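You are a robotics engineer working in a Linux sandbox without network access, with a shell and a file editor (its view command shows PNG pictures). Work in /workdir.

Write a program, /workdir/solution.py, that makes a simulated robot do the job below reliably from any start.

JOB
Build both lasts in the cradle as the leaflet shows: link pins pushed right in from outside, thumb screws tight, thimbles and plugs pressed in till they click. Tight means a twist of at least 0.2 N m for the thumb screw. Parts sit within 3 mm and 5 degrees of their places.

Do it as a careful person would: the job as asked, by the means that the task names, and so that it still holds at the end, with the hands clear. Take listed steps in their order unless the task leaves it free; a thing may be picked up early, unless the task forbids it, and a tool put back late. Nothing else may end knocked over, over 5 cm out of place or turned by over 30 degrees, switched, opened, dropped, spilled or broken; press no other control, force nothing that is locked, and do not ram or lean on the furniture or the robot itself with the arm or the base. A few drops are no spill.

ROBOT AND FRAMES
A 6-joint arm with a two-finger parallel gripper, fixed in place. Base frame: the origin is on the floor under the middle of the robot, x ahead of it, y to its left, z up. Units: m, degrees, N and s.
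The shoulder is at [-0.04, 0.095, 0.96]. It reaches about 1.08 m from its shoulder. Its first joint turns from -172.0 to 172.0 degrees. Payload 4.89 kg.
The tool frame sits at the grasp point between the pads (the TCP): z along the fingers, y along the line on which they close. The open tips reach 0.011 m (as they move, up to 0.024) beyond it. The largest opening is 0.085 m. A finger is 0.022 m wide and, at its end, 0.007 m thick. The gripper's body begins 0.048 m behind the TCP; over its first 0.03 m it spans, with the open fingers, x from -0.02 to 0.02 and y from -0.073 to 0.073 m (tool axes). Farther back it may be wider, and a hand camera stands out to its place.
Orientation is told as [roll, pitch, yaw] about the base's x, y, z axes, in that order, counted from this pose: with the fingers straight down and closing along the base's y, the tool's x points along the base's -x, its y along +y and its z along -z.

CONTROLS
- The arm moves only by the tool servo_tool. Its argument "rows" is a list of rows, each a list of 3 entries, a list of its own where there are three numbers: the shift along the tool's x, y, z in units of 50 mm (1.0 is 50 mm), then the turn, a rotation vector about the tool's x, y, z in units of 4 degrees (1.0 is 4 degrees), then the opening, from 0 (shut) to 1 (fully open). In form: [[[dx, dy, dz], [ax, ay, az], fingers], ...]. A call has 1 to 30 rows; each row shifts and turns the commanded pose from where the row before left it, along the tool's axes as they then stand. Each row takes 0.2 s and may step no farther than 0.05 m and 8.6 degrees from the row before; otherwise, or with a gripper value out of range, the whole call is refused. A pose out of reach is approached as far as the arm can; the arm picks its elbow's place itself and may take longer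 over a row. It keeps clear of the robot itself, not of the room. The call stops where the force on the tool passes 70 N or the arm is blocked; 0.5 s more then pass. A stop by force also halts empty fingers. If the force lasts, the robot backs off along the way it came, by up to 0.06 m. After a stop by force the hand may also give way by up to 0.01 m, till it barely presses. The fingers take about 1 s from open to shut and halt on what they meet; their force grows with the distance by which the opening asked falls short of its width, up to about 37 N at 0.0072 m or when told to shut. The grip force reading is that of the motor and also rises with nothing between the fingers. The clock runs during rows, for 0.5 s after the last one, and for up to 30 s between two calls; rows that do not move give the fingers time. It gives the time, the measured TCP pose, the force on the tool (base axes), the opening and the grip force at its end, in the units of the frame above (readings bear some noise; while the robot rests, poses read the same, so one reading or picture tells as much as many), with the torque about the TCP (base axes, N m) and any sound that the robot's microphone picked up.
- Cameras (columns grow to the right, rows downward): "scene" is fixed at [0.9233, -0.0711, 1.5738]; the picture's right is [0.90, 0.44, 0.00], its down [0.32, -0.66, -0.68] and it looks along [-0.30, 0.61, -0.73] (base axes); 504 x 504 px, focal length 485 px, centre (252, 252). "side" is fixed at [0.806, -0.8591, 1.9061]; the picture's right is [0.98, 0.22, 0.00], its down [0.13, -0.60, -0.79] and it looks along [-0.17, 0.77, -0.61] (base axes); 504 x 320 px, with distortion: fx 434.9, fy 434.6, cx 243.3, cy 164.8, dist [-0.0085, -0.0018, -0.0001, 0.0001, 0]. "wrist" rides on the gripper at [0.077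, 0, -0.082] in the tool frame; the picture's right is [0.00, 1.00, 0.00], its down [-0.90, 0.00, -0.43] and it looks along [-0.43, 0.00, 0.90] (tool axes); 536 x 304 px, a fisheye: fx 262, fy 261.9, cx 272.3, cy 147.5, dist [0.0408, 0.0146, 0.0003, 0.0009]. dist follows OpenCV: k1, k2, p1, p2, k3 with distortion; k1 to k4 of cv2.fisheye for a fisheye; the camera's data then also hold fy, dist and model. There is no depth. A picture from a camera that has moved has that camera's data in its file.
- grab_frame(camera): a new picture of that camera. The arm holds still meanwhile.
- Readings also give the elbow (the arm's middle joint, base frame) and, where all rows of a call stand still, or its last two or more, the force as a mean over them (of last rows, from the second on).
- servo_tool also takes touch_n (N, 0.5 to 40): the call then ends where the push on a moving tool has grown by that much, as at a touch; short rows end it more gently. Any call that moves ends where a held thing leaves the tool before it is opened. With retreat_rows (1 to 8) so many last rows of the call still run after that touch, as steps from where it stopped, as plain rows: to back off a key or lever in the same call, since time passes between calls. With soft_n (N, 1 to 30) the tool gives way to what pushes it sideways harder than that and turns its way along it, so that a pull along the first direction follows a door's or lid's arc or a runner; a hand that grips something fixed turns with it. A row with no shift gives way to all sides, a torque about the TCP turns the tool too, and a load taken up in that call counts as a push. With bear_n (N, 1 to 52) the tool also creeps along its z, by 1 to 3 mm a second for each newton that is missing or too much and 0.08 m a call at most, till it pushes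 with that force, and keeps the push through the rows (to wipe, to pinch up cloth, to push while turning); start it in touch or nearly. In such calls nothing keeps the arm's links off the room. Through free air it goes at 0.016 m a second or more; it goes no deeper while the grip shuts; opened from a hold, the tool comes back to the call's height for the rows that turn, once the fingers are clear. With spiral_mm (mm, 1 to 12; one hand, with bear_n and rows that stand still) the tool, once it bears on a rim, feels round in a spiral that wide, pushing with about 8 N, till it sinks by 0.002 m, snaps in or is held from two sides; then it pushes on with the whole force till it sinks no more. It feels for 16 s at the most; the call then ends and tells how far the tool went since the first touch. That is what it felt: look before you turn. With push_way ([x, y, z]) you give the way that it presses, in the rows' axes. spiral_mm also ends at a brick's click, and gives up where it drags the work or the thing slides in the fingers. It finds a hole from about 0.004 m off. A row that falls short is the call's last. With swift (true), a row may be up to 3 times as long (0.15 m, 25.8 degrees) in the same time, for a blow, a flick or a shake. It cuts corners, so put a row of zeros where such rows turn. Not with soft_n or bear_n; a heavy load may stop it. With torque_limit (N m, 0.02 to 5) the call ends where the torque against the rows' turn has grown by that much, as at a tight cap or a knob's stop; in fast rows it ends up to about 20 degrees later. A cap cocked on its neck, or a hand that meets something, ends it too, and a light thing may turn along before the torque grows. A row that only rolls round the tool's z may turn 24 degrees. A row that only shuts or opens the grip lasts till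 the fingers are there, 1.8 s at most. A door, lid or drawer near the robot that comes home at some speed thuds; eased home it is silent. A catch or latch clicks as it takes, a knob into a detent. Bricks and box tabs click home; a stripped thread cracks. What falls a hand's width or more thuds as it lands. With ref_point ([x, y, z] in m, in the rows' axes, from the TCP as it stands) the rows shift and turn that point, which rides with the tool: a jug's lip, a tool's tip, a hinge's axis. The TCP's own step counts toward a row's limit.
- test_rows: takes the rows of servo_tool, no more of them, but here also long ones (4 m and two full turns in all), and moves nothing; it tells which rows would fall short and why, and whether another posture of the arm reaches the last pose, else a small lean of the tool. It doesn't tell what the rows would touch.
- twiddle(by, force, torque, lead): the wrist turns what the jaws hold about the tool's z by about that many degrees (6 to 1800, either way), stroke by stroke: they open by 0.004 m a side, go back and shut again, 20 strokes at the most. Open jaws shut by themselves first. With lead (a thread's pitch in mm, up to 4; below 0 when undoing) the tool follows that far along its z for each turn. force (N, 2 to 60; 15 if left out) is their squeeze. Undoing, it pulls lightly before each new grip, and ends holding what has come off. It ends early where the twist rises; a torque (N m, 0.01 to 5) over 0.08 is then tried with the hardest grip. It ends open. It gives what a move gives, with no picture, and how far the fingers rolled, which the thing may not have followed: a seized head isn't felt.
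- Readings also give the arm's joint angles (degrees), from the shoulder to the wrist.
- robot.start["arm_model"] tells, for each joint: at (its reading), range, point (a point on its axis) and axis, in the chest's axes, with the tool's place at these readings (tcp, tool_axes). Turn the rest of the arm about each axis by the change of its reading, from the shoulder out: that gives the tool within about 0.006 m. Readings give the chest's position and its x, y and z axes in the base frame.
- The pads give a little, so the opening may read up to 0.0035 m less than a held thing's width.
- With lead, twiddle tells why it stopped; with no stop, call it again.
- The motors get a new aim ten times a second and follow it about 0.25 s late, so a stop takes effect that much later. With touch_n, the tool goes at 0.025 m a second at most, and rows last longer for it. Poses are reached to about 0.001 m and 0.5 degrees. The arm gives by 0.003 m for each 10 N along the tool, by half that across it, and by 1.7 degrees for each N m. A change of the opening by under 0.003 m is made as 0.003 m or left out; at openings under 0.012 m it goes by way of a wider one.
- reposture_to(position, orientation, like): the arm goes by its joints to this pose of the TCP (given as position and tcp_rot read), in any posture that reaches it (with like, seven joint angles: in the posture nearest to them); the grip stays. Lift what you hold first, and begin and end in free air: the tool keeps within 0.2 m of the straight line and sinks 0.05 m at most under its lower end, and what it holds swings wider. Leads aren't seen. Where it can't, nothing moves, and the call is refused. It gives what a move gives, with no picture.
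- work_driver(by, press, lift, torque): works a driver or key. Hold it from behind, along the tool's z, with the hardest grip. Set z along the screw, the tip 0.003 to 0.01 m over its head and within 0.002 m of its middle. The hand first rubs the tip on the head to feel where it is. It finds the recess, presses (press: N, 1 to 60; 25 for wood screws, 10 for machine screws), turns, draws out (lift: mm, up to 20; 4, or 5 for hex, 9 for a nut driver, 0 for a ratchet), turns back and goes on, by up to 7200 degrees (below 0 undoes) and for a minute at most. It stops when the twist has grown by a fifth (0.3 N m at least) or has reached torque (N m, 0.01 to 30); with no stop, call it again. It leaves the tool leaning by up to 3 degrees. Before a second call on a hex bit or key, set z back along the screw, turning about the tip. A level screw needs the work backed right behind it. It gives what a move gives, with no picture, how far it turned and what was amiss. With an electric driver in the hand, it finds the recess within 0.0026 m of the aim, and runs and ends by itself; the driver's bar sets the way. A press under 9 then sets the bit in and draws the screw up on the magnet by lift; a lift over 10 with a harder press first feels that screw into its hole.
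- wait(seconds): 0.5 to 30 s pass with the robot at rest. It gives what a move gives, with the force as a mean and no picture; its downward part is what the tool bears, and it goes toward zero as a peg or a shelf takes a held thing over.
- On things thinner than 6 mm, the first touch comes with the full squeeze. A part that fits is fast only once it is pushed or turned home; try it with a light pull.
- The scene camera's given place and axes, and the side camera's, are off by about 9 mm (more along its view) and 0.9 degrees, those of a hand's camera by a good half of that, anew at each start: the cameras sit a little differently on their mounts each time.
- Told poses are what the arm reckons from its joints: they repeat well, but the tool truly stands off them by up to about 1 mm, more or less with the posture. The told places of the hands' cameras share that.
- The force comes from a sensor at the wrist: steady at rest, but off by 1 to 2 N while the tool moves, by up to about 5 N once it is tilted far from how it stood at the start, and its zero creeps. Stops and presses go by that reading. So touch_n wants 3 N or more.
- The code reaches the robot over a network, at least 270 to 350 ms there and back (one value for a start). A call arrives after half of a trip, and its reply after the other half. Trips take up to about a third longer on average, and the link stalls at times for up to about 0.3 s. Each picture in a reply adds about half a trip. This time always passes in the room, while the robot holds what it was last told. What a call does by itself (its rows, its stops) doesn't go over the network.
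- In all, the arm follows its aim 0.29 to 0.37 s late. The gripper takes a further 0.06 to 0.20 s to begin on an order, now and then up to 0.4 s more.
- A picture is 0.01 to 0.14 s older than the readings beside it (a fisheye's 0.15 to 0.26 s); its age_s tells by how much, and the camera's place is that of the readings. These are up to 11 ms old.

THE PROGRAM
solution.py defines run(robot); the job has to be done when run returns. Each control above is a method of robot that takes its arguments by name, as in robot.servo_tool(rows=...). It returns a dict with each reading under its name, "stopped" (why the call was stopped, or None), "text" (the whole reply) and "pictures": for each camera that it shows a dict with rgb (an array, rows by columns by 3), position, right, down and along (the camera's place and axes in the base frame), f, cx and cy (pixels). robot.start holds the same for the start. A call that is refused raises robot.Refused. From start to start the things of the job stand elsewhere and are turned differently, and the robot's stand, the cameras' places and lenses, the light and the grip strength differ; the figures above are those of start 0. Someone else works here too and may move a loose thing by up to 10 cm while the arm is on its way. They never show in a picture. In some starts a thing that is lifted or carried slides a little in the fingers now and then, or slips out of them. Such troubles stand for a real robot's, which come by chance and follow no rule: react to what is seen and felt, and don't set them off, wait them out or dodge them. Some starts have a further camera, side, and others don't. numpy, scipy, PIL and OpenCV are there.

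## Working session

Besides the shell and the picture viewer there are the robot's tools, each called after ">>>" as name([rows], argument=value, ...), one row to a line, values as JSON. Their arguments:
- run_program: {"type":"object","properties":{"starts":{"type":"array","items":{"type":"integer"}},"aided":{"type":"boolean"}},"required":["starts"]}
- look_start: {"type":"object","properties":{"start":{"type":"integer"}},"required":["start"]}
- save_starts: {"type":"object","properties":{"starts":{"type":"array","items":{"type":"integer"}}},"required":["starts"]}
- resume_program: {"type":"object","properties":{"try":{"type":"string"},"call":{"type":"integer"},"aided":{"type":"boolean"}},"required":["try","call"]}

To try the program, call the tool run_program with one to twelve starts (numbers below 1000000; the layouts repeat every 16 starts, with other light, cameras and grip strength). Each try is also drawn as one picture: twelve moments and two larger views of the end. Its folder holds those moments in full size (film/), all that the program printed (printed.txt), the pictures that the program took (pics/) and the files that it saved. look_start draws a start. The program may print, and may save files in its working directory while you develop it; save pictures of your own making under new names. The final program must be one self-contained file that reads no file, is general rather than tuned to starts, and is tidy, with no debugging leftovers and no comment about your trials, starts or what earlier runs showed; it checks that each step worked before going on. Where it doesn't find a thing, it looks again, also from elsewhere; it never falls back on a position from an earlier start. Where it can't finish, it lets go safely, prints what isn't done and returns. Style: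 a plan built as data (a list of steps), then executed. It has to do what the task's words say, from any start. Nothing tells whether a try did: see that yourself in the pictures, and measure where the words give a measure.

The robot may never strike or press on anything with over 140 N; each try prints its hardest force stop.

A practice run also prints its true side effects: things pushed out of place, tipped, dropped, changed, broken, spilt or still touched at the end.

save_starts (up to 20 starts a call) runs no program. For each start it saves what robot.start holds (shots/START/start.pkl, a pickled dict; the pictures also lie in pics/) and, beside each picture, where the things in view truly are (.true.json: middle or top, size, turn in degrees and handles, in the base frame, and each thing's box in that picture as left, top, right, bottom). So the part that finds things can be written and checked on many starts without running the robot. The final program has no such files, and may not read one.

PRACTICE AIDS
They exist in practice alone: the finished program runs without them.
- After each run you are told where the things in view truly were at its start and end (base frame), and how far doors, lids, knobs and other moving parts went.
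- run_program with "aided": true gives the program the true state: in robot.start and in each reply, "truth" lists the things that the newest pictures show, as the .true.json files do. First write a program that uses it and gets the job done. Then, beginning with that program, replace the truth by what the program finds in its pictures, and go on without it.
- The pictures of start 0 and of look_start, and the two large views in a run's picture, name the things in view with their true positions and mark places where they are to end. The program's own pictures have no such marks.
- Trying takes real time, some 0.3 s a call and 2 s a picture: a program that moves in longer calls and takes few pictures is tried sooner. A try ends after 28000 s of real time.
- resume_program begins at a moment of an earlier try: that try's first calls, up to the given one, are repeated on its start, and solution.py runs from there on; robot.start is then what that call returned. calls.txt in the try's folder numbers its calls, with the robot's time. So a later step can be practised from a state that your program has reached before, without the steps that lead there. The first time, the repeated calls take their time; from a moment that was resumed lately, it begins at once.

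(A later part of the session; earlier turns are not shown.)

```bash
cd /workdir; cat src/g_handling.py src/h_job.py src/i_run.py
```

```text
# ---------------------------------------------------------------- taking and placing

class Handler(Finder):
    """Takes things up, carries them and puts them in."""

    def __init__(self, hand):
        super().__init__(hand)
        self.grip, self.width, self.seen_in_hand = None, None, None

    def lose(self, thing, seat=None):
        """Forgets where a thing is, so that the next survey looks for it: first in this seat."""
        how = HANDLING[thing.kind]
        self.things.remove(thing)
        self.lost_at = thing.middle
        if seat is not None and thing.kind not in WOODEN:
            outs = np.arange(how.short, how.lead - 5, 7) if how.way[0] else (0, how.short)
            self.lost_in = [(thing.kind, seat @ frame(-np.array(how.way) * out * MM)) for out in outs]

    def inspect(self, thing):
        """Goes over a thing and measures where it lies."""
        how = HANDLING[thing.kind]
        if thing.unsure:
            result = self.examine(thing.kind, thing.middle, self.others(thing), [thing.T])
            if not result:
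                self.lose(thing)
                raise Trouble(f"the {thing.kind} is not where it was put")
            thing.T, thing.unsure = result.T, False
        if not (thing.tray or stands(thing.kind, thing.T)):
            return
        tool = thing.T @ from_above(*how.hold, how.width)
        if abs(last_joint(tool)) > 160:
            tool = tool @ frame(yaw=180)
        self.travel(pulled_in(shifted(tool, 0.1 * Z)), how.opening * MM)
        view = self.hand.look()
        if thing.tray:
            result = locate(thing.tray.shape, thing.tray.T, [view], (5, 5, 0, 0, 0, 3), 5)
            self.place_tray(thing.tray, result.T)
        else:
            result = locate(thing.shape, shifted(thing.T, Z * (self.top[2, 3] - thing.T[2, 3])), [view])
            thing.T = result.T
        if result.support < 0.6:
            raise Trouble(f"the {thing.kind} is not where it was")

    def miss(self, thing, tool, what):
        """Backs off from a grip that has failed."""
        self.hand.go(tool @ mm(z=-45), step=0.01)
        self.misses.append(tool)
        self.lose(thing)
        raise Trouble(f"the fingers {what} the {thing.kind}")

    def take(self, thing, grip):
        hand, tool = self.hand, thing.T @ grip.T
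        near = tool @ mm(z=-45)
        if norm(offset(hand.aim, near)[3:]) > 10 or norm((near - hand.aim)[:2, 3]) > 0.02:
            self.travel(self.raised(near), grip.opening * MM)
        if not hand.go(near, tool, opening=grip.opening * MM, step=0.005, touch_n=6):
            if norm(offset(hand.pose, tool)[:3]) > 3:
                self.miss(thing, tool, "met something on their way to")
            hand.shift(Z * (0.5 * MM + tip_reach(grip.width * MM) - tip_reach(grip.opening * MM)))
        hand.grip(0)
        if abs(hand.opening / MM - grip.width) > (8 if thing.kind in WOODEN else 3):
            hand.grip(grip.opening * MM)
            self.miss(thing, tool, "did not close on")
        # The pads centre the thing and square it up.
        self.in_hand = nudge(offset(hand.pose, tool) * (1, 0, 1, 0, 1, 0)) @ inv(grip.T)
        self.held, self.grip, self.width, self.seen_in_hand, thing.tray = thing, grip, hand.opening, None, None
        if grip.usual and stands(thing.kind, thing.T):
            view = hand.look()
            self.in_hand = inv(hand.pose) @ locate(thing.shape, thing.T, [view], (2, 2, 0, 0, 0, 0.3), 6).T
            self.seen_in_hand = inv(hand.pose) @ locate(thing.shape, self.load, [view], (8, 3, 8, 3, 8, 3), 6).T

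    def holding(self):
        return not self.hand.slipped and self.hand.opening > self.width - 4 * MM

    def check_hold(self):
        if not self.holding():
            raise Trouble(f"the {self.held.kind} slipped out of the fingers")

    def watch_load(self, view):
        """Follows a held wooden part if it has slid in the fingers."""
        self.check_hold()
        if self.seen_in_hand is not None:
            result = locate(self.held.shape, self.hand.pose @ self.seen_in_hand, [view], (8, 3, 8, 3, 8, 3), 16)
            if result.support > 0.5 and np.abs(result.values).max() > 1.3:
                seen = inv(self.hand.pose) @ result.T
                self.in_hand, self.seen_in_hand = seen @ inv(self.seen_in_hand) @ self.in_hand, seen

    @staticmethod
    def to_go(kind, T, seat):
        """How far the tip of a thing at T is before its place in a seat, and how far beside the way in, in mm."""
        tip, way = np.array(HANDLING[kind].tip) * MM, seat[:3, :3] @ HANDLING[kind].way
        miss = (apply(seat, tip) - apply(T, tip)) / MM
        return miss @ way, norm(np.cross(miss, way))

    def entered(self, kind, T, seat):
        """Whether a piece of hardware at T is part of the way into a seat."""
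        how, (left, beside) = HANDLING[kind], self.to_go(kind, T, seat)
        return kind not in WOODEN and left < how.lead - 6 and beside < 4 and angle(T[:3, :3] @ how.way, seat[:3, :3] @ how.way) < 8

    def line_up(self, T, way):
        """Brings the held thing to T, its tip as true across the way in as the arm can."""
        hand, tip = self.hand, np.array(HANDLING[self.held.kind].tip) * MM
        hand.go(T @ inv(self.in_hand), step=0.01)
        for _ in range(2):
            self.check_hold()
            miss = apply(T, tip) - apply(self.load, tip)
            miss -= way * (miss @ way)
            if np.abs(miss).max() < 0.5 * MM:
                break
            hand.shift(miss)

    def put_in(self, seat):
        """Slides the held thing into its seat, feeling round for it if it stops short."""
        hand, kind = self.hand, self.held.kind
        how = HANDLING[kind]
        way = seat[:3, :3] @ how.way
        before = shifted(seat, -way * how.lead * MM)
        if how.aside and not hand.go(before @ mm(how.aside) @ inv(self.in_hand), step=0.005, touch_n=5):
            raise Trouble(f"the {kind} met something on its way down")
        for spiral in (4, 6):
            if not self.entered(kind, self.load, seat):
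                self.line_up(before, way)
            hand.shift(way * (self.to_go(kind, self.load, seat)[0] - how.short + 2.5) * MM, step=0.0015, touch_n=5)
            self.check_hold()
            if self.to_go(kind, self.load, seat)[0] < how.short + 2.5:
                return
            if kind in WOODEN and locate(self.held.shape, seat, [hand.look()], (2, 2, 0, 0, 0, 1), 5).support > 0.7:
                return  # it has slid down in the fingers
            hand.go(rest=3, bear_n=7, spiral_mm=spiral, push_way=(way @ hand.pose[:3, :3]).tolist())
            self.check_hold()
            left, beside = self.to_go(kind, self.load, seat)
            if left < how.short + how.slack and beside < spiral + 2:
                return
            hand.shift(-way * max(how.lead - left, 3) * MM, step=0.003)
        raise Trouble(f"the {kind} does not go in")

    def let_go(self, T):
        hand, thing, self.held = self.hand, self.held, None
        thing.T = T
        hand.grip(self.grip.opening * MM)
        away = hand.aim @ mm(z=-45)
        hand.go(away, self.raised(away), step=0.025)
        return thing

    def set_down(self, spot):
        self.carry(shifted(spot, CARRY_HEIGHT * Z))
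        self.hand.shift(-(CARRY_HEIGHT + 0.005) * Z, step=0.0015, touch_n=4)
        self.check_hold()
        thing = self.let_go(spot)
        thing.unsure = not stands(thing.kind, spot)

    def empty_support(self, pin):
        """The nearest place in a tray that has room for a pin, as (tray, frame in it)."""
        places = [(tray, U) for tray in self.loose("tray") for kind, U in IN_TRAY if kind == pin.kind
                  and not any(thing.tray is tray and thing.in_tray is U for thing in self.things)]
        return min(places, key=lambda place: norm((place[0].T @ place[1])[:3, 3] - pin.middle))

    def make_room(self, thing):
        """Moves aside the nearest of the wooden parts that stand close to a thing."""
        def gap(other):
            return np.linalg.norm(other.corners[:, None] - thing.corners, axis=2).min()

        for other in sorted((other for other in self.others(thing) if other.kind in WOODEN and not other.built), key=gap):
            if gap(other) < 0.06:
                self.inspect(other)
                move = detour(other.kind, other.T, None, self.obstacles(other), HANDLING[other.kind].rests)
                if move:
                    self.take(other, move[1])
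                    return self.set_down(move[2])
        raise Trouble(f"the {thing.kind} can't be gripped where it lies")

    def fetch(self, kind, side, seat):
        """Takes up a loose thing so that it can go to a seat, and tells the frame that it is to have there."""
        thing = max(self.loose(kind), key=lambda thing: (not (thing.tray or stands(kind, thing.T)),
                                                         side * thing.middle @ self.cradle[:3, 1]))
        for _ in range(6):
            self.inspect(thing)
            # A stray pin is laid back on its supports, which level it.
            stray_pin = kind == "link pin" and not thing.tray and not self.entered(kind, thing.T, seat)
            support = self.empty_support(thing) if stray_pin else None
            target, room = support[0].T @ support[1] if stray_pin else seat, self.obstacles(thing)
            direct = direct_move(kind, thing.T, target, room)
            move = direct or detour(kind, thing.T, target, room, HANDLING[kind].rests)
            if not move:
                self.make_room(thing)
                continue
            thing.T, grip, goal = move
            self.take(thing, grip)
            if direct and not stray_pin:
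                return goal
            self.set_down(goal)
            if direct:
                (thing.tray, thing.in_tray), thing.unsure = support, False
        raise Trouble(f"the {kind} does not come to lie so that it can be built in")

    def free_hand(self, seat=None):
        """Sets down what the hand still holds, or notes that it has slipped, and lifts the hand clear."""
        hand, thing = self.hand, self.held
        if thing and self.holding():
            room = self.obstacles(thing)
            attitude = min(itertools.chain(UPRIGHT, *HANDLING[thing.kind].rests), key=lambda U: (U @ self.grip.T)[2, 2])
            for spot in free_spots(thing.kind, self.load, resting(thing.kind, attitude, room), room):
                if self.grip.has_room(spot, room):
                    return self.set_down(spot)
        if thing:
            self.let_go(self.load)
            self.lose(thing, seat if seat is not None and norm(offset(seat, thing.T)[:3]) < 75 else None)
        hand.go(self.raised(hand.aim))


# ---------------------------------------------------------------- the job

FOREPART = {LEFT: "left forepart", RIGHT: "right forepart"}
TWIST = 0.35  # N m, for the thumb screws
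# Where a last is pinched: x, y (outwards) and z of the middle between the finger tips, and the width there, in mm.
PINCHES = {"joint": (0, 0, 44, 48), "front pin": (10, 7.3, 32, 68.5), "rear pin": (-10, 7, 32, 66), "toe": (100, -2.2, 23, 72.5)}


class Builder(Handler):
    """The steps of the leaflet."""

    def __init__(self, hand):
        super().__init__(hand)
        self.bound_for = None

    def part(self, kind, side):
        kind = FOREPART[side] if kind == "forepart" else kind
        return next((thing for thing in self.things if thing.side == side and thing.kind == kind), None)

    def nominal(self, side):
        return self.cradle @ mm(JOINT_X, side * LAST_Y)

    def joint(self, side):
        """The frame in the middle of the link plate's slot."""
        rear, front = apply(self.part("heel part", side).T, (-0.029, 0, 0)), apply(self.part("forepart", side).T, (0.029, 0, 0))
        return frame((rear + front) / 2, math.degrees(math.atan2(*(front - rear)[1::-1])))

    def seat(self, kind, side, host):
        """Where a thing belongs, going by the parts that are in."""
        if host is None:
            return self.nominal(side) @ mm(-0.5)
        base = self.joint(side) if host == "joint" else self.part(host, side).T
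        if kind == "heel part":
            return self.nominal(side) @ mm(offset(self.nominal(side), base)[0] - 0.5)
        if kind == "link pin":
            x, y = (PIN_X, 40.5) if host == "forepart" else (-PIN_X, 39.5)
            return base @ mm(x, side * y, PIN_Z, yaw=-90 * side)
        return base @ {"link plate": mm(z=66), "cone block": mm(CONE_X, 0, SHELF_Z), "thumb screw": mm(SCREW_X, 0, 101),
                       "thimble": mm(THIMBLE_X, 0, 101), "plug": mm(PLUG_X, side * PLUG_Y, 51)}[kind]

    def measure(self, side, view):
        """Refines the frames of a last's forepart and heel part, and gives those that don't show where they were."""
        covers = [thing.corners for thing in self.things if thing.built and thing.kind not in ("heel part", *FOREPART.values())]
        if self.held:
            covers.append(apply(self.load, self.held.shape.corners))
        view, unseen = view.without(covers), []
        for part in filter(None, (self.part("forepart", side), self.part("heel part", side))):
            result = locate(part.shape, part.T, [view], (2, 2, 0, 0, 0, 1.5), 5)
            if result.count > 20 and result.support > 0.4:
                part.T = result.T
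            else:
                unseen.append(part)
        return unseen

    def look_at_last(self, side):
        target = self.nominal(side) @ mm(10, 0, SHELF_Z)
        self.travel(vantage(target[:3, 3], 0.17, heading(target), 15), 0.06)
        return self.measure(side, self.hand.look())

    def undo(self, thing, why):
        """Gives up a thing that has turned out not to be in its seat."""
        self.lose(thing, thing.T)
        raise Trouble(f"the {thing.kind} {why}")

    def build_in(self, kind, side, host=None):
        how, seat = HANDLING[kind], self.seat(kind, side, host)
        self.bound_for = seat
        turn = inv(seat) @ self.fetch(kind, side, seat)
        if not self.entered(kind, self.load, seat):
            hover = 52 if how.aside else how.lead + 6
            self.carry(seat @ mm(how.aside) @ frame(-np.array(how.way) * hover * MM) @ turn)
            view = self.hand.look()
            self.watch_load(view)
            if how.short:
                self.measure(side, view)
                seat = self.seat(kind, side, host)
        self.hand.clicks = 0
        self.put_in(seat @ turn)
        thing = self.let_go(seat)
        thing.built, thing.side, self.misses = True, side, []
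        if kind in WOODEN and thing in self.look_at_last(side):
            self.undo(thing, "is not in its place")

    def square_up(self, side, *places):
        """Pinches a last at some places. That brings it to the middle of its pegs and drives a pin right in."""
        hand = self.hand
        self.look_at_last(side)
        ahead = offset(self.nominal(side), self.joint(side))[0]
        for place in places:
            x, y, z, width = PINCHES[place]
            tool, wide = self.nominal(side) @ mm(ahead, side * y) @ from_above(x, z, width), min((width + 15) * MM, FULL_OPENING)
            self.travel(shifted(tool, 0.035 * Z), wide)
            if not hand.go(tool, step=0.003, touch_n=5):
                raise Trouble(f"the fingers met something at the {place}")
            hand.grip((width - 5) * MM)
            felt = hand.opening / MM
            if abs(ahead) > 0.7:
                hand.shift(-ahead * MM * self.cradle[:3, 0], step=0.0005, touch_n=10)
            hand.grip(wide)
            ahead = 0
            if abs(felt - width) > 3:
                raise Trouble(f"the last measures {felt:.0f} mm at the {place} instead of {width:.0f}")
        self.look_at_last(side)

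    def tighten(self, side):
        hand, screw = self.hand, self.part("thumb screw", side)
        self.travel(screw.T @ from_above(0, 25, 26), 0.038)
        rolled = 0
        while rolled < 2400:
            down = min(rolled / 360 * THREAD_PITCH, 5)
            hand.go(screw.T @ from_above(0, 5 - down - 10, 26), opening=0.038, step=0.005)
            rolled += hand.twiddle(600, TWIST)
            if hand.stopped:
                break
        if not hand.stopped or rolled < 1000:
            self.undo(screw, "does not take")

    def press(self, kind, side):
        """Presses a thing home with the shut finger tips."""
        hand, thing = self.hand, self.part(kind, side)
        top = thing.T @ from_above(0, 0, 0)
        self.travel(shifted(top, 0.03 * Z))
        hand.grip(0)
        for push in (28, 40):
            if hand.go(shifted(top, 0.004 * Z), step=0.002, touch_n=push):
                hand.shift(-0.019 * Z, step=0.001, touch_n=push)
            proud = (hand.pose[2, 3] - top[2, 3]) / MM
            hand.go(shifted(top, 0.03 * Z), step=0.01)
            if hand.clicks and abs(proud) < 3:
                return
        if abs(proud) > 1.5:
            self.undo(thing, "does not click in")

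    def recover(self):
        """Frees the hand, and looks anew where everything is."""
        self.free_hand(self.bound_for)
        if self.cradle is not None:
            self.survey()
            for side in (LEFT, RIGHT):
                if self.part("forepart", side):
                    self.look_at_last(side)


# ---------------------------------------------------------------- the plan

SIDES = {LEFT: "left", RIGHT: "right"}
ATTEMPTS = 5


def make_plan():
    """The leaflet's steps, as (what it is for, [(action, details...), ...])."""
    def for_both(text, actions):
        return [(text.format(name), actions(side)) for side, name in SIDES.items()]

    put, square = Builder.build_in, Builder.square_up
    plan = [("find the cradle", [(Builder.find_cradle,)]), ("find the parts", [(Builder.survey,)])]
    plan += for_both("set in the {} forepart", lambda side: [(put, FOREPART[side], side)])
    plan += for_both("set in the {} heel part", lambda side: [(put, "heel part", side, "forepart"), (square, side, "joint")])
    plan += for_both("put in the {} link plate", lambda side: [(put, "link plate", side, "joint"), (square, side, "joint")])
    plan += for_both("push in the {} front pin", lambda side: [(put, "link pin", side, "forepart"), (square, side, "front pin")])
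    plan += for_both("push in the {} rear pin", lambda side: [(put, "link pin", side, "heel part"), (square, side, "rear pin")])
    plan += for_both("set on the {} cone block", lambda side: [(put, "cone block", side, "joint")])
    plan += for_both("tighten the {} thumb screw", lambda side: [(put, "thumb screw", side, "forepart"), (Builder.tighten, side),
                                                                 (square, side, "toe", "rear pin", "front pin")])
    plan += for_both("press in the {} plug", lambda side: [(put, "plug", side, "forepart"), (Builder.press, "plug", side)])
    plan += for_both("press in the {} thimble", lambda side: [(put, "thimble", side, "heel part"), (Builder.press, "thimble", side)])
    return plan


def carry_out(builder, actions):
    """Does one step. After a trouble it looks again and goes on; from the top if the step's part is not in."""
    done, count = 0, sum(thing.built for thing in builder.things)
    for attempt in range(ATTEMPTS):
        try:
            if attempt:
                builder.recover()
            if sum(thing.built for thing in builder.things) == count:
                done = 0
            for action, *details in actions[done:]:
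                action(builder, *details)
                done += 1
            return True
        except (Trouble, builder.hand.robot.Refused) as trouble:
            print(f"Trouble: {trouble}")
    return False


def run(robot):
    builder, plan = Builder(Hand(robot)), make_plan()
    while plan and carry_out(builder, plan[0][1]):
        plan.pop(0)
    for _ in range(2):
        with contextlib.suppress(Trouble, robot.Refused):
            builder.free_hand()
            break
    print("Not done: " + "; ".join(text for text, _ in plan) if plan else "Both lasts are built.")
```

```bash
cd /workdir; ./build.sh; cat dev/spy.py dev/trace.py dev/drop.py dev/cfg.py; cat rl.sh lg.sh; cat dev/lib.py dev/cu.py dev/t47.py
```

```text
1771 solution.py
# ---------------------------------------------------------------- DEV HARNESS
import pickle, time, traceback
np.set_printoptions(precision=2, suppress=True, linewidth=200)
_log = None
def log(*a):
    global _log
    if _log is None: _log = open('log.txt', 'w')
    print(*a, file=_log, flush=True)
class Spy:
    def __init__(s, robot, first=0, verbose=True):
        s.r = robot; s.start = robot.start; s.Refused = robot.Refused; s.n = first; s.pics = []; s.verbose = verbose; s.truth = robot.start.get('truth'); s.tag = ''
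        s.last = robot.start
    def __getattr__(s, name):
        f = getattr(s.r, name)
        def call(**kw):
            rep = f(**kw); s.n += 1
            if rep.get('truth'): s.truth = rep['truth']
            if name == 'grab_frame':
                d = dict(rep['pictures'][kw['camera']]); d.update(n=s.n, camera=kw['camera'], tag=s.tag, truth=rep.get('truth'), tcp=s.last['position'], tcp_rot=s.last['tcp_rot'], opening=s.last['opening'])
                s.pics.append(d)
                if s.verbose: log(f'   [{s.n}] picture {len(s.pics)-1}')
            elif name != 'test_rows':
                s.last = rep
                if s.verbose:
                    opts = {k: (np.round(v, 2).tolist() if not isinstance(v, bool) else v) for k, v in kw.items() if k != 'rows'}
                    extra = ' / '.join(l for l in rep['text'].splitlines() if l and l.split(':')[0] not in ('time_s','position','tcp_rot','force','moment','opening','grip_force','joint angles','elbow','chest position','chest axes',"joints allow a turn about the tool's z of"))
                    log(f"   [{s.n}] {rep['time_s']:.0f}s {name[:5]} {len(kw.get('rows', []))} {opts or ''} p={np.round(np.array(rep['position'])*1000,1).tolist()} r={rep['tcp_rot']} F={rep['force']} M={rep['moment']} o={rep['opening']*1000:.1f} g={rep['grip_force']} {extra}")
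            return rep
        return call
    def save(s):
        pickle.dump(s.pics, open('pics.pkl', 'wb'))
# ---- tracing
import sys
NAMES = {'thimble':'steel thimble','plug':'size plug'}
CUR = {}
def _kind(shape): return next((k for k, s in SHAPES.items() if s is shape), '?')
def _truth_of(kind, middle):
    c = [t for t in (CUR['spy'].truth or []) if t['name'] == NAMES.get(kind, kind)]
    return min(c, key=lambda t: norm(np.array(t['centre'])-middle)) if c else None
def _c(p): return (apply(inv(CUR['b'].cradle), p)*1000).round().astype(int).tolist()
def _err(kind, T):
    m = apply(T, SHAPES[kind].middle); t = _truth_of(kind, m)
    return '' if t is None else 'err %s %.1f tilt %s' % (((m-t['centre']) @ T[:3,:3]*1000).round(1), wrap(heading(T)-t['yaw']), t['tilt'])
_locate = locate
def locate(shape, T, views, *a, **k):
    r = _locate(shape, T, views, *a, **k)
    who = sys._getframe(1).f_code.co_name
    if who not in ('search', '<listcomp>', 'fit_lying'):
        log(f"  fit {who} {_kind(shape)} v={r.values.round(1)} s={r.support:.2f} n={r.count} e={r.error:.2f} at {offset(CUR['b'].cradle, r.T)[[0,1,5]].round(1)} {_err(_kind(shape), r.T)}")
    return r
_fit_lying = fit_lying
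def fit_lying(kind, *a, **k):
    r = _fit_lying(kind, *a, **k)
    log(f"  LYING {kind} s={r.support:.2f} n={r.count} at {_c(apply(r.T, SHAPES[kind].middle))} z-axis {r.T[:3,2].round(2)} {_err(kind, r.T)}")
    return r
_guesses = guesses
def guesses(kind, point, views, things, turns):
    t0 = time.process_time(); r = _guesses(kind, point, views, things, turns)
    log(f"  guess {kind} near {_c(point)} views {len(views)} best {r[0][0]:.2f} at {_c(apply(r[0][1], SHAPES[kind].middle))} {time.process_time()-t0:.0f}s")
    return r
_look = Hand.look
def look(self):
    v = _look(self); b = CUR['b']; d = CUR['spy'].pics[-1]
    d['who'] = sys._getframe(1).f_code.co_name
    if b.held:
        d['held'] = b.held.kind; d['in_hand'] = b.in_hand
        m = apply(b.load, b.held.shape.middle); t = _truth_of(b.held.kind, m)
        if t: 
            e = (t['centre']-m) @ self.pose[:3,:3]*1000
            log(f"  HELD {b.held.kind} [{CUR['spy'].n}] truth-belief in tool {e.round(1)} tilt {t['tilt']}" + (' SLID' if norm(e) > 2.5 else ''))
    return v
Hand.look = look
def _wrap(cls, name, before=None, after=None):
    f = getattr(cls, name)
    def g(self, *a, **k):
        if before: before(self, *a, **k)
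        r = f(self, *a, **k)
        if after: after(self, *a, **k)
        return r
    g.__name__ = name
    setattr(cls, name, g)
def _lined(self, T, way):
    tip = np.array(HANDLING[self.held.kind].tip)*MM
    log('  lined', offset(T @ frame(tip), self.load @ frame(tip)).round(1))
_wrap(Handler, 'line_up', after=_lined)
_wrap(Handler, 'let_go', before=lambda s, T: log('  letgo', s.held.kind, offset(T, s.load).round(1), 'at', _c(apply(T, s.held.shape.middle))))
_wrap(Handler, 'take', before=lambda s, t, g: log(f"  TAKE {t.kind} at {_c(t.middle)} w={g.width} cost={g.cost:.0f} lean={angle((t.T@g.T)[:3,2],-Z):.0f} {_err(t.kind, t.T)}"))
_wrap(Finder, 'survey', before=lambda s: log('  SURVEY', CUR['spy'].n, dict(s.missing()) if s.loose('tray') else ''))
_wrap(Handler, 'make_room', before=lambda s, t: log('  MAKE ROOM', t.kind))
_examine = Finder.examine
CASES = []
def examine(self, kind, point, things, hints=()):
    n = CUR['spy'].n; r = _examine(self, kind, point, things, hints)
    CASES.append(dict(kind=kind, point=point, things=[(t.kind, t.T.copy()) for t in things], hints=list(hints), first=n, last=CUR['spy'].n, T=r and r.T, truth=CUR['spy'].truth))
    pickle.dump(CASES, open('cases.pkl', 'wb'))
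    return r
Finder.examine = examine
_Trouble_init = Trouble.__init__
def _init(self, *a): log('TROUBLE', f"[{CUR['spy'].n}]", *a); _Trouble_init(self, *a)
Trouble.__init__ = _init
def snap(b, index):
    ix = lambda t: b.things.index(t) if t in b.things else None
    things = [{k: (('ref', ix(v)) if isinstance(v, Thing) else v) for k, v in vars(t).items()} for t in b.things]
    own = {k: (('ref', ix(v)) if isinstance(v, Thing) else vars(v) if isinstance(v, Grip) else v) for k, v in vars(b).items() if k not in ('hand', 'things')}
    hand = {k: v for k, v in vars(b.hand).items() if k in ('white', 'mount', 'aim', 'asked', 'clicks')}
    pickle.dump(dict(index=index, things=things, own=own, hand=hand, white=b.hand.white, mount=b.hand.mount, cradle=b.cradle), open(f"state_{CUR['spy'].n}.pkl", 'wb'))
def restore(b, path):
    s = pickle.load(open(path, 'rb'))
    b.things = [Thing(d['kind'], d['T']) for d in s['things']]
    de = lambda v: b.things[v[1]] if isinstance(v, tuple) and len(v) == 2 and isinstance(v[0], str) and v[0] == 'ref' else v
    for t, d in zip(b.things, s['things']):
        vars(t).update({k: de(v) for k, v in d.items()})
        if t.in_tray is not None: t.in_tray = [U for k, U in IN_TRAY if np.allclose(U, t.in_tray)][0]
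    vars(b).update({k: de(v) for k, v in s['own'].items()}); vars(b.hand).update(s['hand'])
    b.misses = []
    if b.grip: b.grip = Grip(**b.grip)
    return s['index']
def report(b):
    for t in CUR['spy'].truth or []:
        p = apply(inv(b.cradle), t['centre'])*1000
        if abs(p[0]) < 150 and abs(p[1]) < 130: log('  TRUTH', t['name'], p.round(1), 'yaw', round(wrap(t['yaw']-heading(b.cradle))), 'tilt', t['tilt'])
def run(robot):
    first = RESUME[1] if RESUME else 0
    spy = Spy(robot, first); b = Builder(Hand(spy)); CUR.update(spy=spy, b=b)
    plan = make_plan(); start = restore(b, f'/workdir/runs/{RESUME[0]}/state_{first}.pkl') if RESUME else 0
    try:
        if BEFORE: BEFORE(b)
        for i, (text, actions) in list(enumerate(plan))[start:STOP]:
            log(f"== STEP {i} [{spy.n}] {text}"); snap(b, i); spy.save(); CUR['step'] = i
            if not carry_out(b, actions):
                print('NOT DONE', text); log('== GAVE UP'); break
        b.free_hand()
        if AFTER: AFTER(b)
        if b.cradle is not None and STOP is None:
            b.look_from(vantage(apply(b.cradle, (0, 0, 0.03)), 0.28, heading(b.cradle), 15)); log('== END'); report(b)
    except Exception: log(traceback.format_exc()); print(traceback.format_exc()[-400:])
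    finally: spy.save()
RESUME = STOP = AFTER = BEFORE = None
# ---- lab: let go of the load on purpose part of the way, to practise the recovery
DROP = dict(p=0.0, steps=(), kinds=None, seed=0)
_move = Bench.move
_done = set()
def move(self, *goals, **options):
    if sys._getframe(1).f_code.co_name == 'carry' and CUR['step'] not in _done:
        _done.add(CUR['step'])
        rng = np.random.default_rng([int(abs(self.cradle[0, 3])*1e5), CUR['step'], DROP['seed']])
        if CUR['step'] in DROP['steps'] or (rng.random() < DROP['p'] and (DROP['kinds'] is None or self.held.kind in DROP['kinds'])):
            k = int(np.clip(rng.uniform(0.1, 1.1)*len(goals), 2, len(goals)-1)); h = self.hand
            _move(self, *goals[:k], **options, rest=0)
            m = apply(self.load, self.held.shape.middle); log('DROP', self.held.kind, f'[{CUR["spy"].n}]', k, len(goals), 'at', _c(m))
            h.go(goals[k], opening=min(0.085, self.width+0.012), rest=3); h.grip(0); h.slipped = True
            raise Trouble('dropped for practice')
    _move(self, *goals, **options)
Bench.move = move
DROP.update(p=0.55, seed=1)
#!/bin/bash
# rl.sh run : recovery log, only steps with trouble
python3 - "$@" <<'PY'
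import sys,re
for run in sys.argv[1:]:
    print('#####',run)
    steps=re.split(r'(?m)^(?=== )',open(f'/workdir/runs/{run}/log.txt').read())
    for s in steps:
        if 'TROUBLE' in s or 'Traceback' in s:
            out=[l for l in s.splitlines() if not re.match(r'   \[|  (fit (measure|take|watch|inspect)|lined|HELD)|TROUBLE.*practice',l)]
            out=[re.sub(r' +',' ',l).replace('the arm did not get to where it was sent ','').replace('; the commanded pose is now the measured one','')[:150] for l in out]
            out=[l for k,l in enumerate(out) if not (l.startswith(' guess') and k+1<len(out) and out[k+1].startswith(' guess') and l.split(' best ')[1].split(' at ')[1].rsplit(' ',1)[0] in out[k+1])]
            print('\n'.join(out[:int(__import__('os').environ.get('N',26))]))
PY
#!/bin/bash
# lg.sh run_dir from_pattern : compact log
sed -n "/$2/,\$p" /workdir/runs/$1/log.txt | grep -v "\] picture" | sed 's/mean force: \[[^]]*\]//; s/ servo / /; s/the force on the tool changed by as much as was asked; the commanded pose now lies where it stopped/TOUCH/; s/the force on the tool changed by as much as was asked; the commanded pose now lies on[^/]*/TOUCH2/; s/ M=\[[^]]*\]//; s/stopped in row/row/; s/, /,/g; s/  */ /g' | cut -c1-${3:-230}
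import glob as _g
exec(compile(''.join(open(f).read() for f in sorted(_g.glob('/workdir/src/[a-z]_*.py'))),'/workdir/dev/_all.py','exec'))
open('/workdir/dev/_all.py','w').write(''.join(open(f).read() for f in sorted(_g.glob('/workdir/src/[a-z]_*.py'))))
import pickle, time, glob
from view import *
np.set_printoptions(precision=2,suppress=True,linewidth=200)
def draw(view,items,k=3,box=None,gain=1.0):
    im=np.ascontiguousarray(np.clip(zoom(view.rgb*gain,k),0,255).astype(np.uint8))
    for shape,T in items:
        eye=apply(inv(T),view.T[:3,3])
        for c,col in ((shape.outline(eye),(255,0,0)),(shape.rims(eye),(255,255,0))):
            if len(c[0]):
                uv=view.project(apply(T,c[0]))
                for p,ok in zip(uv,view.shows(uv)): cv2.circle(im,tuple(np.round((p+.5)*k-.5).astype(int)),1,col if ok else (0,0,255),-1)
    return im if box is None else im[int(box[1]*k):int(box[3]*k),int(box[0]*k):int(box[2]*k)]
def mkview(d, white=(1,1,1), mount=np.eye(4), margin=1.5):
    r=d['tcp_rot']; T=frame(d['tcp'],r[2],r[1],r[0])@FINGERS_DOWN; v=View({**d,'position':apply(T,CAMERA_AT)},white,mount); v.tool=T
    if margin is None: return v
    v=v.without(apply(v.tool,box(*r)) for r in finger_boxes(d["opening"])+(-1.5,1.5))
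    return v
def pose_of(kind,T): return np.r_[apply(T,SHAPES[kind].middle)*1000,heading(T)]
def pics(run): return pickle.load(open(f'/workdir/runs/{run}/pics.pkl','rb'))
def state(run,n=None):
    fs=sorted(glob.glob(f'/workdir/runs/{run}/state_*.pkl'),key=lambda f:int(f.split('_')[-1][:-4]))
    return pickle.load(open(fs[-1] if n is None else f'/workdir/runs/{run}/state_{n}.pkl','rb'))
exec(open('/workdir/dev/lib.py').read())
import sys
# cu.py run first x y z [size] : close-ups of the six views after call 'first'
def views_after(run,first,count=6,who='look_from'):
    s=state(run); return [mkview(d,s['white'],s['mount']) for d in pics(run) if d['n']>=first][:count], s
if __name__=='__main__':
    ims=[]
    for spec in sys.argv[1:]:
        run,first,x,y,z,*size=spec.split(','); V,s=views_after(run,int(first)); p=apply(s['cradle'],np.array([x,y,z],float)*MM)
        ims+=[v.close_up(p,float(size[0] if size else 100)*MM/240,120).rgb for v in V]
    sheet(ims,6)
exec(open('t40.py').read().split("if __name__")[0])
import os
NAMES={'thimble':'steel thimble','plug':'size plug'}
def gather():
    out=[]; rng=np.random.default_rng(0)
    for c in cases():
        things=[Thing(k,T) for k,T,_ in c['things']]+[Thing('peg',c['cradle']@mm(x,y)) for x,y in PEGS]
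        out.append(dict(tag=f"20/{c['start']}",kind=c['kind'],point=np.array(c['truth']['centre'])+rng.normal(0,.004,3),things=things,views=c['views'],hints=[],truth=[c['truth']],cradle=c['cradle']))
    for run in sorted(os.path.basename(f) for f in glob.glob('../runs/023_*')):
        P=pics(run); n0=0; seen=set(); prev=''; st=state(run)
        for l in open(f'../runs/{run}/log.txt'):
            if l.startswith('== STEP'): s=state(run,int(l.split('[')[1].split(']')[0])); side=1 if 'left' in l else -1
            if 'picture' in l: last=int(l.split()[-1])
            if l.startswith('  guess') and not prev.startswith('  guess'):
                kind=l.split('guess ')[1].split(' near')[0]; p=np.array(eval(l.split('near ')[1].split(' views')[0]))
                key=(kind,s['index'],tuple(p//25))
                if key not in seen:
                    seen.add(key); th=[Thing(d['kind'],d['T'],built=d['built']) for d in s['things']]
                    th.remove(max([t for t in th if t.kind==kind and not t.built],key=lambda t:side*t.middle@s['cradle'][:3,1]))
                    out.append(dict(tag=f"23/{run[9:]}/{P[last]['n']}",kind=kind,point=apply(s['cradle'],p*MM),things=th,views=[mkview(d,st['white'],st['mount']) for d in P[last-5:last+1]],hints=[],truth=P[last]['truth'],cradle=s['cradle']))
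            prev=l
    for f in sorted(glob.glob('../runs/*/cases.pkl')):
        run=f.split('/')[2]
        if run<'024': continue
        P=pics(run); st=state(run); seen=set()
        for c in pickle.load(open(f,'rb')):
            key=(c['kind'],tuple(c['point']//0.025))
            if key in seen: continue
            seen.add(key)
            out.append(dict(tag=f"{run[1:3]}/{run[9:]}/{c['last']}",kind=c['kind'],point=c['point'],things=[Thing(*t) for t in c['things']],hints=c['hints'],truth=c['truth'],cradle=st['cradle'],views=[mkview(d,st['white'],st['mount']) for d in P if c['first']<d['n']<=c['last']]))
    return out
def exam(c):
    f=Finder(None); f.cradle=c['cradle']; f.views_of=lambda p:c['views']
    return f.examine(c['kind'],c['point'],c['things'],c['hints'])
_fl=fit_lying; LAST={}
def fit_lying(*a):
    LAST['r']=r=_fl(*a); return r
_gs=guesses
def guesses(*a):
    r=_gs(*a); LAST['g']=r[0][0]; LAST['v']=len(a[2]); return r
if __name__=='__main__':
    for c in gather():
        if c['kind'] not in sys.argv[1] or (len(sys.argv)>2 and not re.match(sys.argv[2],c['tag'])): continue
        LAST.clear(); r=exam(c); q=LAST.get('r'); s=f"{c['tag']} {c['kind'][-5:]} {(apply(inv(c['cradle']),c['point'])*1e3).round().astype(int).tolist()} g={LAST['g']:.2f}/{LAST['v']}"
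        if q:
            m=apply(q.T,SHAPES[c['kind']].middle); tr=[t for t in c['truth'] if t['name']==NAMES.get(c['kind'],c['kind'])]
            e=min(((m-t['centre'])*1e3 for t in tr),key=norm)
            s+=f" {'OK' if r else 'no'} s={q.support:.2f} n={q.count} {'flat' if q.doubt[2]==0 else ''} e={e.round(1).tolist() if norm(e)<30 else '-'}"
        print(s,flush=True)
```

>>> run_program(starts=[14,15])

```text
start 14: the program ran to its end; ended at 1240 s after 383 calls; force stops 0; side effects: none; picture: runs/025_start14/film.png
truly, at the start (base frame, m): left forepart middle [0.344, 0.815, 0.768], turned 50.0 degrees; heel part middle [0.196, 0.654, 0.787], turned 49.0 degrees; cone block middle [0.225, 0.886, 0.763], turned 19.0 degrees; link plate middle [0.079, 0.755, 0.772], turned 40.0 degrees; link pin middle [0.011, 0.824, 0.774], turned -50.0 degrees; link pin middle [0.041, 0.789, 0.774], turned -50.0 degrees; right forepart middle [0.628, 0.505, 0.768], turned 39.0 degrees; heel part middle [0.316, 0.439, 0.787], turned 137.0 degrees; cone block middle [0.71, 0.434, 0.763], turned 46.0 degrees; link plate middle [0.622, 0.221, 0.772], turned 38.0 degrees; link pin middle [0.557, 0.294, 0.774], turned -52.0 degrees; link pin middle [0.585, 0.257, 0.774], turned -52.0 degrees; thumb screw middle [0.076, 0.875, 0.774], turned -50.0 degrees; steel thimble middle [0.106, 0.839, 0.764], turned -50.0 degrees; size plug middle [0.135, 0.805, 0.763], turned -50.0 degrees; thumb screw middle [0.624, 0.342, 0.774], turned -52.0 degrees
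truly, at the end (base frame, m): left forepart middle [0.421, 0.681, 0.776], turned 45.0 degrees; heel part middle [0.333, 0.595, 0.795], turned 45.0 degrees; cone block middle [0.377, 0.638, 0.82], turned 46.0 degrees; link plate middle [0.367, 0.628, 0.792], turned 45.0 degrees; link pin middle [0.371, 0.649, 0.783], turned -133.0 degrees; link pin middle [0.347, 0.623, 0.783], turned -136.0 degrees; right forepart middle [0.504, 0.598, 0.776], turned 44.0 degrees; heel part middle [0.417, 0.51, 0.795], turned 45.0 degrees; cone block middle [0.462, 0.553, 0.82], turned 45.0 degrees; link plate middle [0.451, 0.544, 0.792], turned 45.0 degrees; link pin middle [0.446, 0.524, 0.783], turned 46.0 degrees; link pin middle [0.472, 0.548, 0.783], turned 44.0 degrees; thumb screw middle [0.4, 0.661, 0.82], turned -67.0 degrees; steel thimble middle [0.323, 0.585, 0.831], turned -45.0 degrees; size plug middle [0.443, 0.701, 0.788], turned -44.0 degrees; thumb screw middle [0.484, 0.577, 0.82], turned -65.0 degrees
Both lasts are built.

start 15: the program ran to its end; ended at 1393 s after 397 calls; force stops 0; side effects: none; picture: runs/025_start15/film.png
truly, at the start (base frame, m): left forepart middle [0.405, 0.825, 0.768], turned 39.0 degrees; heel part middle [0.321, 0.524, 0.787], turned -61.0 degrees; cone block middle [0.292, 0.87, 0.763], turned 51.0 degrees; link plate middle [0.182, 0.72, 0.772], turned 52.0 degrees; link pin middle [0.102, 0.774, 0.774], turned -38.0 degrees; link pin middle [0.138, 0.746, 0.774], turned -38.0 degrees; right forepart middle [0.668, 0.463, 0.768], turned 43.0 degrees; heel part middle [0.452, 0.4, 0.787], turned -30.0 degrees; cone block middle [0.802, 0.397, 0.763], turned 9.0 degrees; link plate middle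 [0.71, 0.197, 0.772], turned 54.0 degrees; link pin middle [0.627, 0.248, 0.774], turned -36.0 degrees; link pin middle [0.665, 0.221, 0.774], turned -36.0 degrees; thumb screw middle [0.155, 0.837, 0.774], turned -38.0 degrees; steel thimble middle [0.192, 0.808, 0.764], turned -38.0 degrees; size plug middle [0.227, 0.78, 0.763], turned -38.0 degrees; thumb screw middle [0.677, 0.313, 0.774], turned -36.0 degrees
truly, at the end (base frame, m): left forepart middle [0.491, 0.681, 0.776], turned 46.0 degrees; heel part middle [0.404, 0.594, 0.795], turned 45.0 degrees; cone block middle [0.447, 0.638, 0.82], turned 47.0 degrees; link plate middle [0.437, 0.628, 0.792], turned 45.0 degrees; link pin middle [0.442, 0.649, 0.783], turned -133.0 degrees; link pin middle [0.418, 0.622, 0.783], turned -136.0 degrees; right forepart middle [0.575, 0.599, 0.776], turned 45.0 degrees; heel part middle [0.49, 0.509, 0.795], turned 48.0 degrees; cone block middle [0.532, 0.553, 0.82], turned 47.0 degrees; link plate middle [0.522, 0.544, 0.792], turned 46.0 degrees; link pin middle [0.517, 0.525, 0.783], turned 49.0 degrees; link pin middle [0.543, 0.549, 0.783], turned 45.0 degrees; thumb screw middle [0.47, 0.661, 0.82], turned -68.0 degrees; steel thimble middle [0.395, 0.585, 0.831], turned -45.0 degrees; size plug middle [0.513, 0.701, 0.788], turned -44.0 degrees; thumb screw middle [0.555, 0.577, 0.82], turned -67.0 degrees
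Both lasts are built.
```

View /workdir/runs/025_start15/film.png

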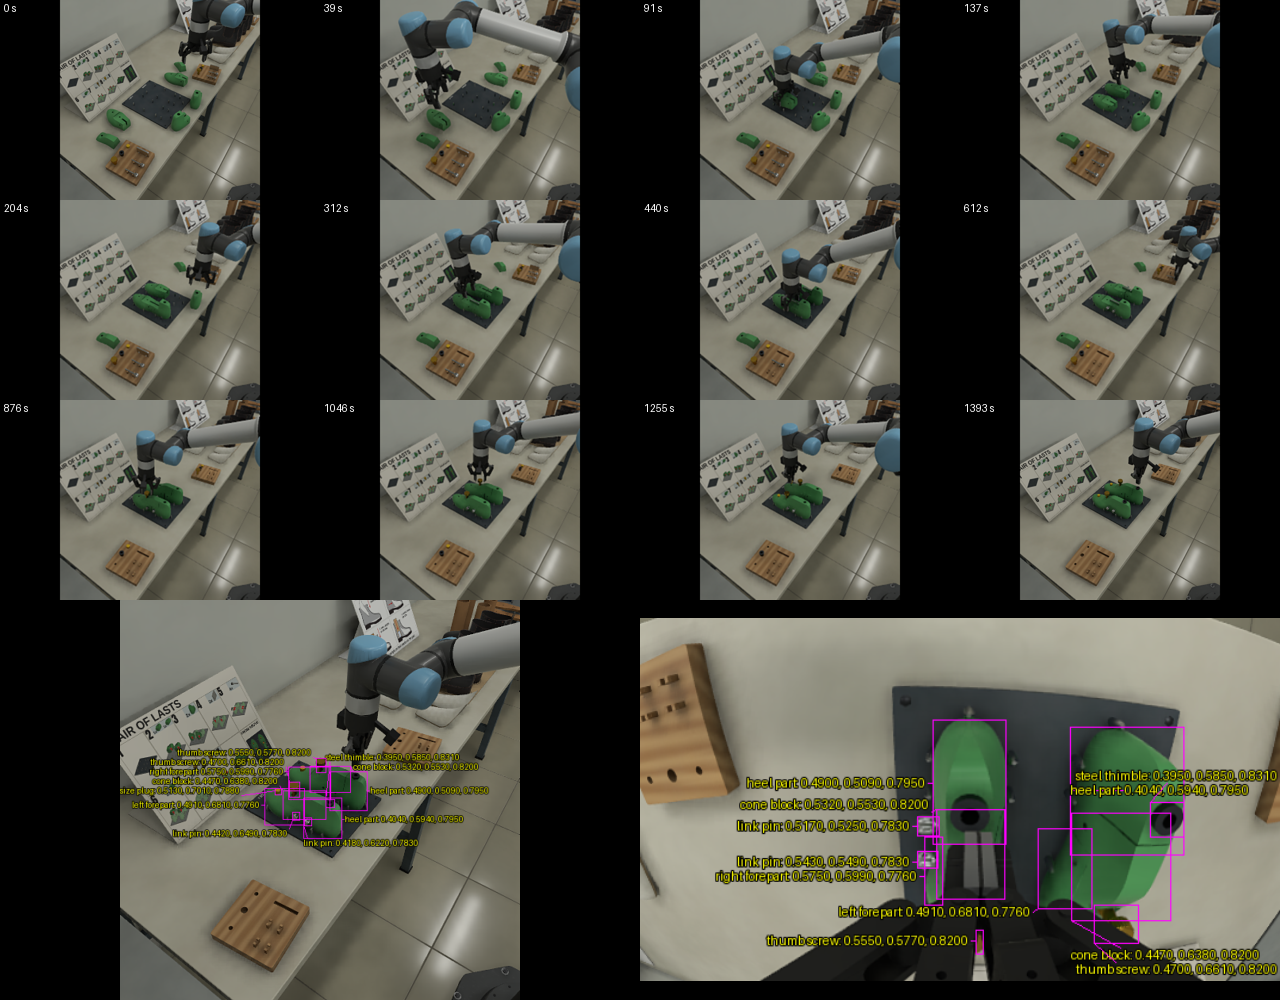

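```bash
cd /workdir; cp solution.py dev/fallback_025.py; ls runs/025_start15 runs/025_start15/film; cat runs/025_start15/printed.txt; N=40 ./rl.sh 024_start6 | tail -80
```

```text
runs/025_start15:
calls.txt
film
film.png
pics
printed.txt
solution.py

runs/025_start15/film:
00_0s.png
01_39s.png
02_91s.png
03_137s.png
04_204s.png
05_312s.png
06_440s.png
07_612s.png
08_876s.png
09_1046s.png
10_1255s.png
11_1393s.png
Both lasts are built.
 letgo cone block [0. 0. 0. 0. 0. 0.] at [34, 136, 78]
 SURVEY 632 {'cone block': 1}
 guess cone block near [35, 154, 20] views 6 best 1.42 at [35, 154, 20] 1s
 LYING cone block s=0.99 n=844 at [35, 155, 19] z-axis [-0.1 0.1 0.99] err [ 0.5 0.5 -0.3] -0.0 tilt 8
 TAKE cone block at [35, 155, 19] w=41 cost=-100 lean=8 err [ 0.5 0.5 -0.3] -0.0 tilt 8
 letgo cone block [-0.1 -0.3 -0.4 0.1 -0.2 -0. ] at [60, 220, 14]
 TAKE cone block at [60, 219, 14] w=41 cost=-100 lean=0 err [ 0.3 0.3 -0.4] -0.1 tilt 0
TROUBLE [671] (stopped in row 5: the held thing left the tool)
 letgo cone block [0. 0. 0. 0. 0. 0.] at [67, 209, 37]
 SURVEY 674 {'cone block': 1}
 TAKE cone block at [62, 209, 14] w=41 cost=-100 lean=0 err [ 0.5 0. -0.4] -0.1 tilt 0
 letgo cone block [ 0.7 0.1 0.1 0. 0.2 -0.1] at [-14, 60, 73]
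== STEP 13 [702] set on the right cone block
 TAKE cone block at [67, -320, 14] w=41 cost=-100 lean=0 err [-0.1 0.2 -0.4] 0.0 tilt 0
DROP cone block [708] 10 23 at [34, -211, 34]
 letgo cone block [0. 0. 0. 0. 0. 0.] at [30, -197, 34]
 SURVEY 713 {'cone block': 1}
 TAKE cone block at [31, -197, 14] w=41 cost=-100 lean=0 err [ 0.1 -0.1 -0.4] -0.5 tilt 0
 letgo cone block [-0.3 0.1 -0.4 0. -0.1 -0.2] at [-14, -59, 73]
== STEP 15 [777] tighten the right thumb screw
 TAKE thumb screw at [-57, -324, 26] w=26 cost=-100 lean=0 err [ 0.2 -1.1 -0.1] 90.2 tilt 0
DROP thumb screw [782] 17 22 at [7, -104, 108]
 letgo thumb screw [0. 0. 0. 0. 0. 0.] at [11, -90, 118]
 SURVEY 787 {'thumb screw': 1}
 guess thumb screw near [1, -59, 83] views 6 best 0.13 at [-3, -57, 82] 1s
 LYING thumb screw s=0.02 n=5 at [21, -59, 79] z-axis [ 0.03 -0.01 1. ] err [11.9 68.8 70.2] 165.0 tilt 95
 guess thumb screw near [8, -127, 8] views 6 best 0.91 at [8, -127, 8] 1s
 LYING thumb screw s=0.79 n=289 at [9, -126, 6] z-axis [ 0.89 -0.44 -0.06] err [ 0.6 -0.2 1.1] -55.3 tilt 95
 TAKE thumb screw at [9, -126, 6] w=26 cost=5 lean=48 err [ 0.6 -0.2 1.1] -86.4 tilt 95
 letgo thumb screw [-0.4 1.2 5.4 0.1 0.1 30.1] at [19, -60, 73]
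== STEP 16 [861] press in the left plug
 TAKE plug at [-41, 325, 15] w=16 cost=-100 lean=0 err [ 0.7 -1.1 0.1] 90.0 tilt 0
DROP plug [866] 22 23 at [78, 57, 77]
 letgo plug [0. 0. 0. 0. 0. 0.] at [78, 57, 61]
 SURVEY 871 {'plug': 1}
 guess plug near [77, 56, 33] views 6 best 0.26 at [77, 58, 35] 1s
 LYING plug s=0.02 n=2 at [74, 56, 41] z-axis [-0.01 -0.01 1. ] err [ -66.8 -271.7 43.3] 120.5 tilt 90
 guess plug near [144, 327, -1] views 5 best 1.20 at [144, 327, -1] 1s
 LYING plug s=0.86 n=166 at [144, 327, 0] z-axis [ 0.97 0.25 -0. ] err [-0.1 -0.4 0.6] -179.5 tilt 90
 TAKE plug at [144, 327, 0] w=16 cost=8 lean=15 err [-0. -0.4 0.6] -89.5 tilt 90
 letgo plug [ 4. -0.5 -0.2 -0.1 -0.1 0. ] at [80, 320, 4]
 guess plug near [81, 321, 0] views 5 best 1.10 at [81, 321, 0] 1s
 LYING plug s=0.84 n=157 at [80, 321, 0] z-axis [ 0.71 -0.71 -0. ] err [0.1 0.6 0.3] 179.9 tilt 90
 TAKE plug at [80, 321, 0] w=16 cost=17 lean=38 err [-0. 0.6 0.3] -90.1 tilt 90
 letgo plug [-0.3 0.1 0.2 -0.1 0.2 0.2] at [80, 320, 3]
 guess plug near [80, 320, 9] views 5 best 1.20 at [80, 320, 9] 1s
 LYING plug s=0.98 n=152 at [80, 320, 3] z-axis [-0. -0. 1.] err [ 1. -0.1 0.1] 78.2 tilt 0
 TAKE plug at [80, 320, 3] w=16 cost=-100 lean=0 err [ 1. -0.1 0.1] 78.2 tilt 0
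 letgo plug [-0.1 2.3 1.2 -0.8 0. -0.2] at [79, 57, 40]
== STEP 18 [983] press in the left thimble
 TAKE thimble at [-45, 370, 16] w=21 cost=-100 lean=0 err [ 0.4 -0.2 0.1] 89.9 tilt 0
DROP thimble [988] 19 25 at [-80, 118, 95]
 letgo thimble [0. 0. 0. 0. 0. 0.] at [-82, 103, 121]
 SURVEY 993 {'thimble': 1}
 guess thimble near [-107, 59, 87] views 6 best 0.05 at [-105, 59, 88] 1s
 LYING thimble s=0.37 n=41 at [-85, 59, 82] z-axis [0.07 0.06 1. ] err [-21.5 -62.2 73.1] 153.0 tilt 79
 guess thimble near [-69, 120, 8] views 5 best 0.45 at [-69, 120, 6] 1s
 LYING thimble s=0.84 n=187 at [-69, 120, 8] z-axis [ 0.92 -0.33 0.21] err [ 0.1 -0.6 0.8] 101.6 tilt 79
 TAKE thimble at [-69, 120, 8] w=21 cost=10 lean=12 err [ 0.1 -0.6 0.8] 89.1 tilt 79
 letgo thimble [ 4. 0.7 0.9 0. -0.2 -0.2] at [-60, 200, 6]
 guess thimble near [-61, 199, -1] views 6 best 0.84 at [-61, 199, 0] 1s
 LYING thimble s=0.95 n=262 at [-61, 199, 1] z-axis [ 0.95 -0.28 0.12] err [0.1 0.1 0.5] 140.4 tilt 85
 TAKE thimble at [-61, 199, 1] w=21 cost=13 lean=23 err [0.1 0.1 0.5] 87.7 tilt 85
 letgo thimble [-0.8 0.5 4.1 -0.1 0.2 0.4] at [-89, 59, 83]
== STEP 19 [1068] press in the right thimble
 TAKE thimble at [-63, -370, 16] w=21 cost=-100 lean=0 err [ 83.2 -422. -66.9] 60.1 tilt 0
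DROP thimble [1073] 10 25 at [-73, -253, 29]
 letgo thimble [0. 0. 0. 0. 0. 0.] at [-74, -238, 29]
 SURVEY 1078 {'thimble': 1}
 guess thimble near [-72, -273, 9] views 6 best 0.67 at [-72, -273, 9] 1s
 LYING thimble s=0.94 n=228 at [-72, -273, 9] z-axis [ 0.49 -0.42 0.76] err [299.2 -45.4 157.8] -8.9 tilt 0
 TAKE thimble at [-72, -273, 9] w=21 cost=12 lean=18 err [302.4 -12. 157.8] -17.2 tilt 0
TROUBLE [1123] the thimble does not go in
TROUBLE [1124] (stopped in row 12: the held thing left the tool)
 letgo thimble [0. 0. 0. 0. 0. 0.] at [-82, -146, 33]
 SURVEY 1127 {'thimble': 1}
 guess thimble near [-111, -179, 0] views 6 best 0.83 at [-111, -179, 0] 1s
 LYING thimble s=0.96 n=256 at [-111, -179, 1] z-axis [-0.22 -0.97 0.12] err [127.6 171.3 135.9] -26.9 tilt 0
 TAKE thimble at [-111, -179, 1] w=21 cost=12 lean=38 err [ 99.2 189.1 135.9] -79.6 tilt 0
 letgo thimble [ 0. 0.4 5.6 -0.1 0. 29.9] at [-91, -58, 83]
```

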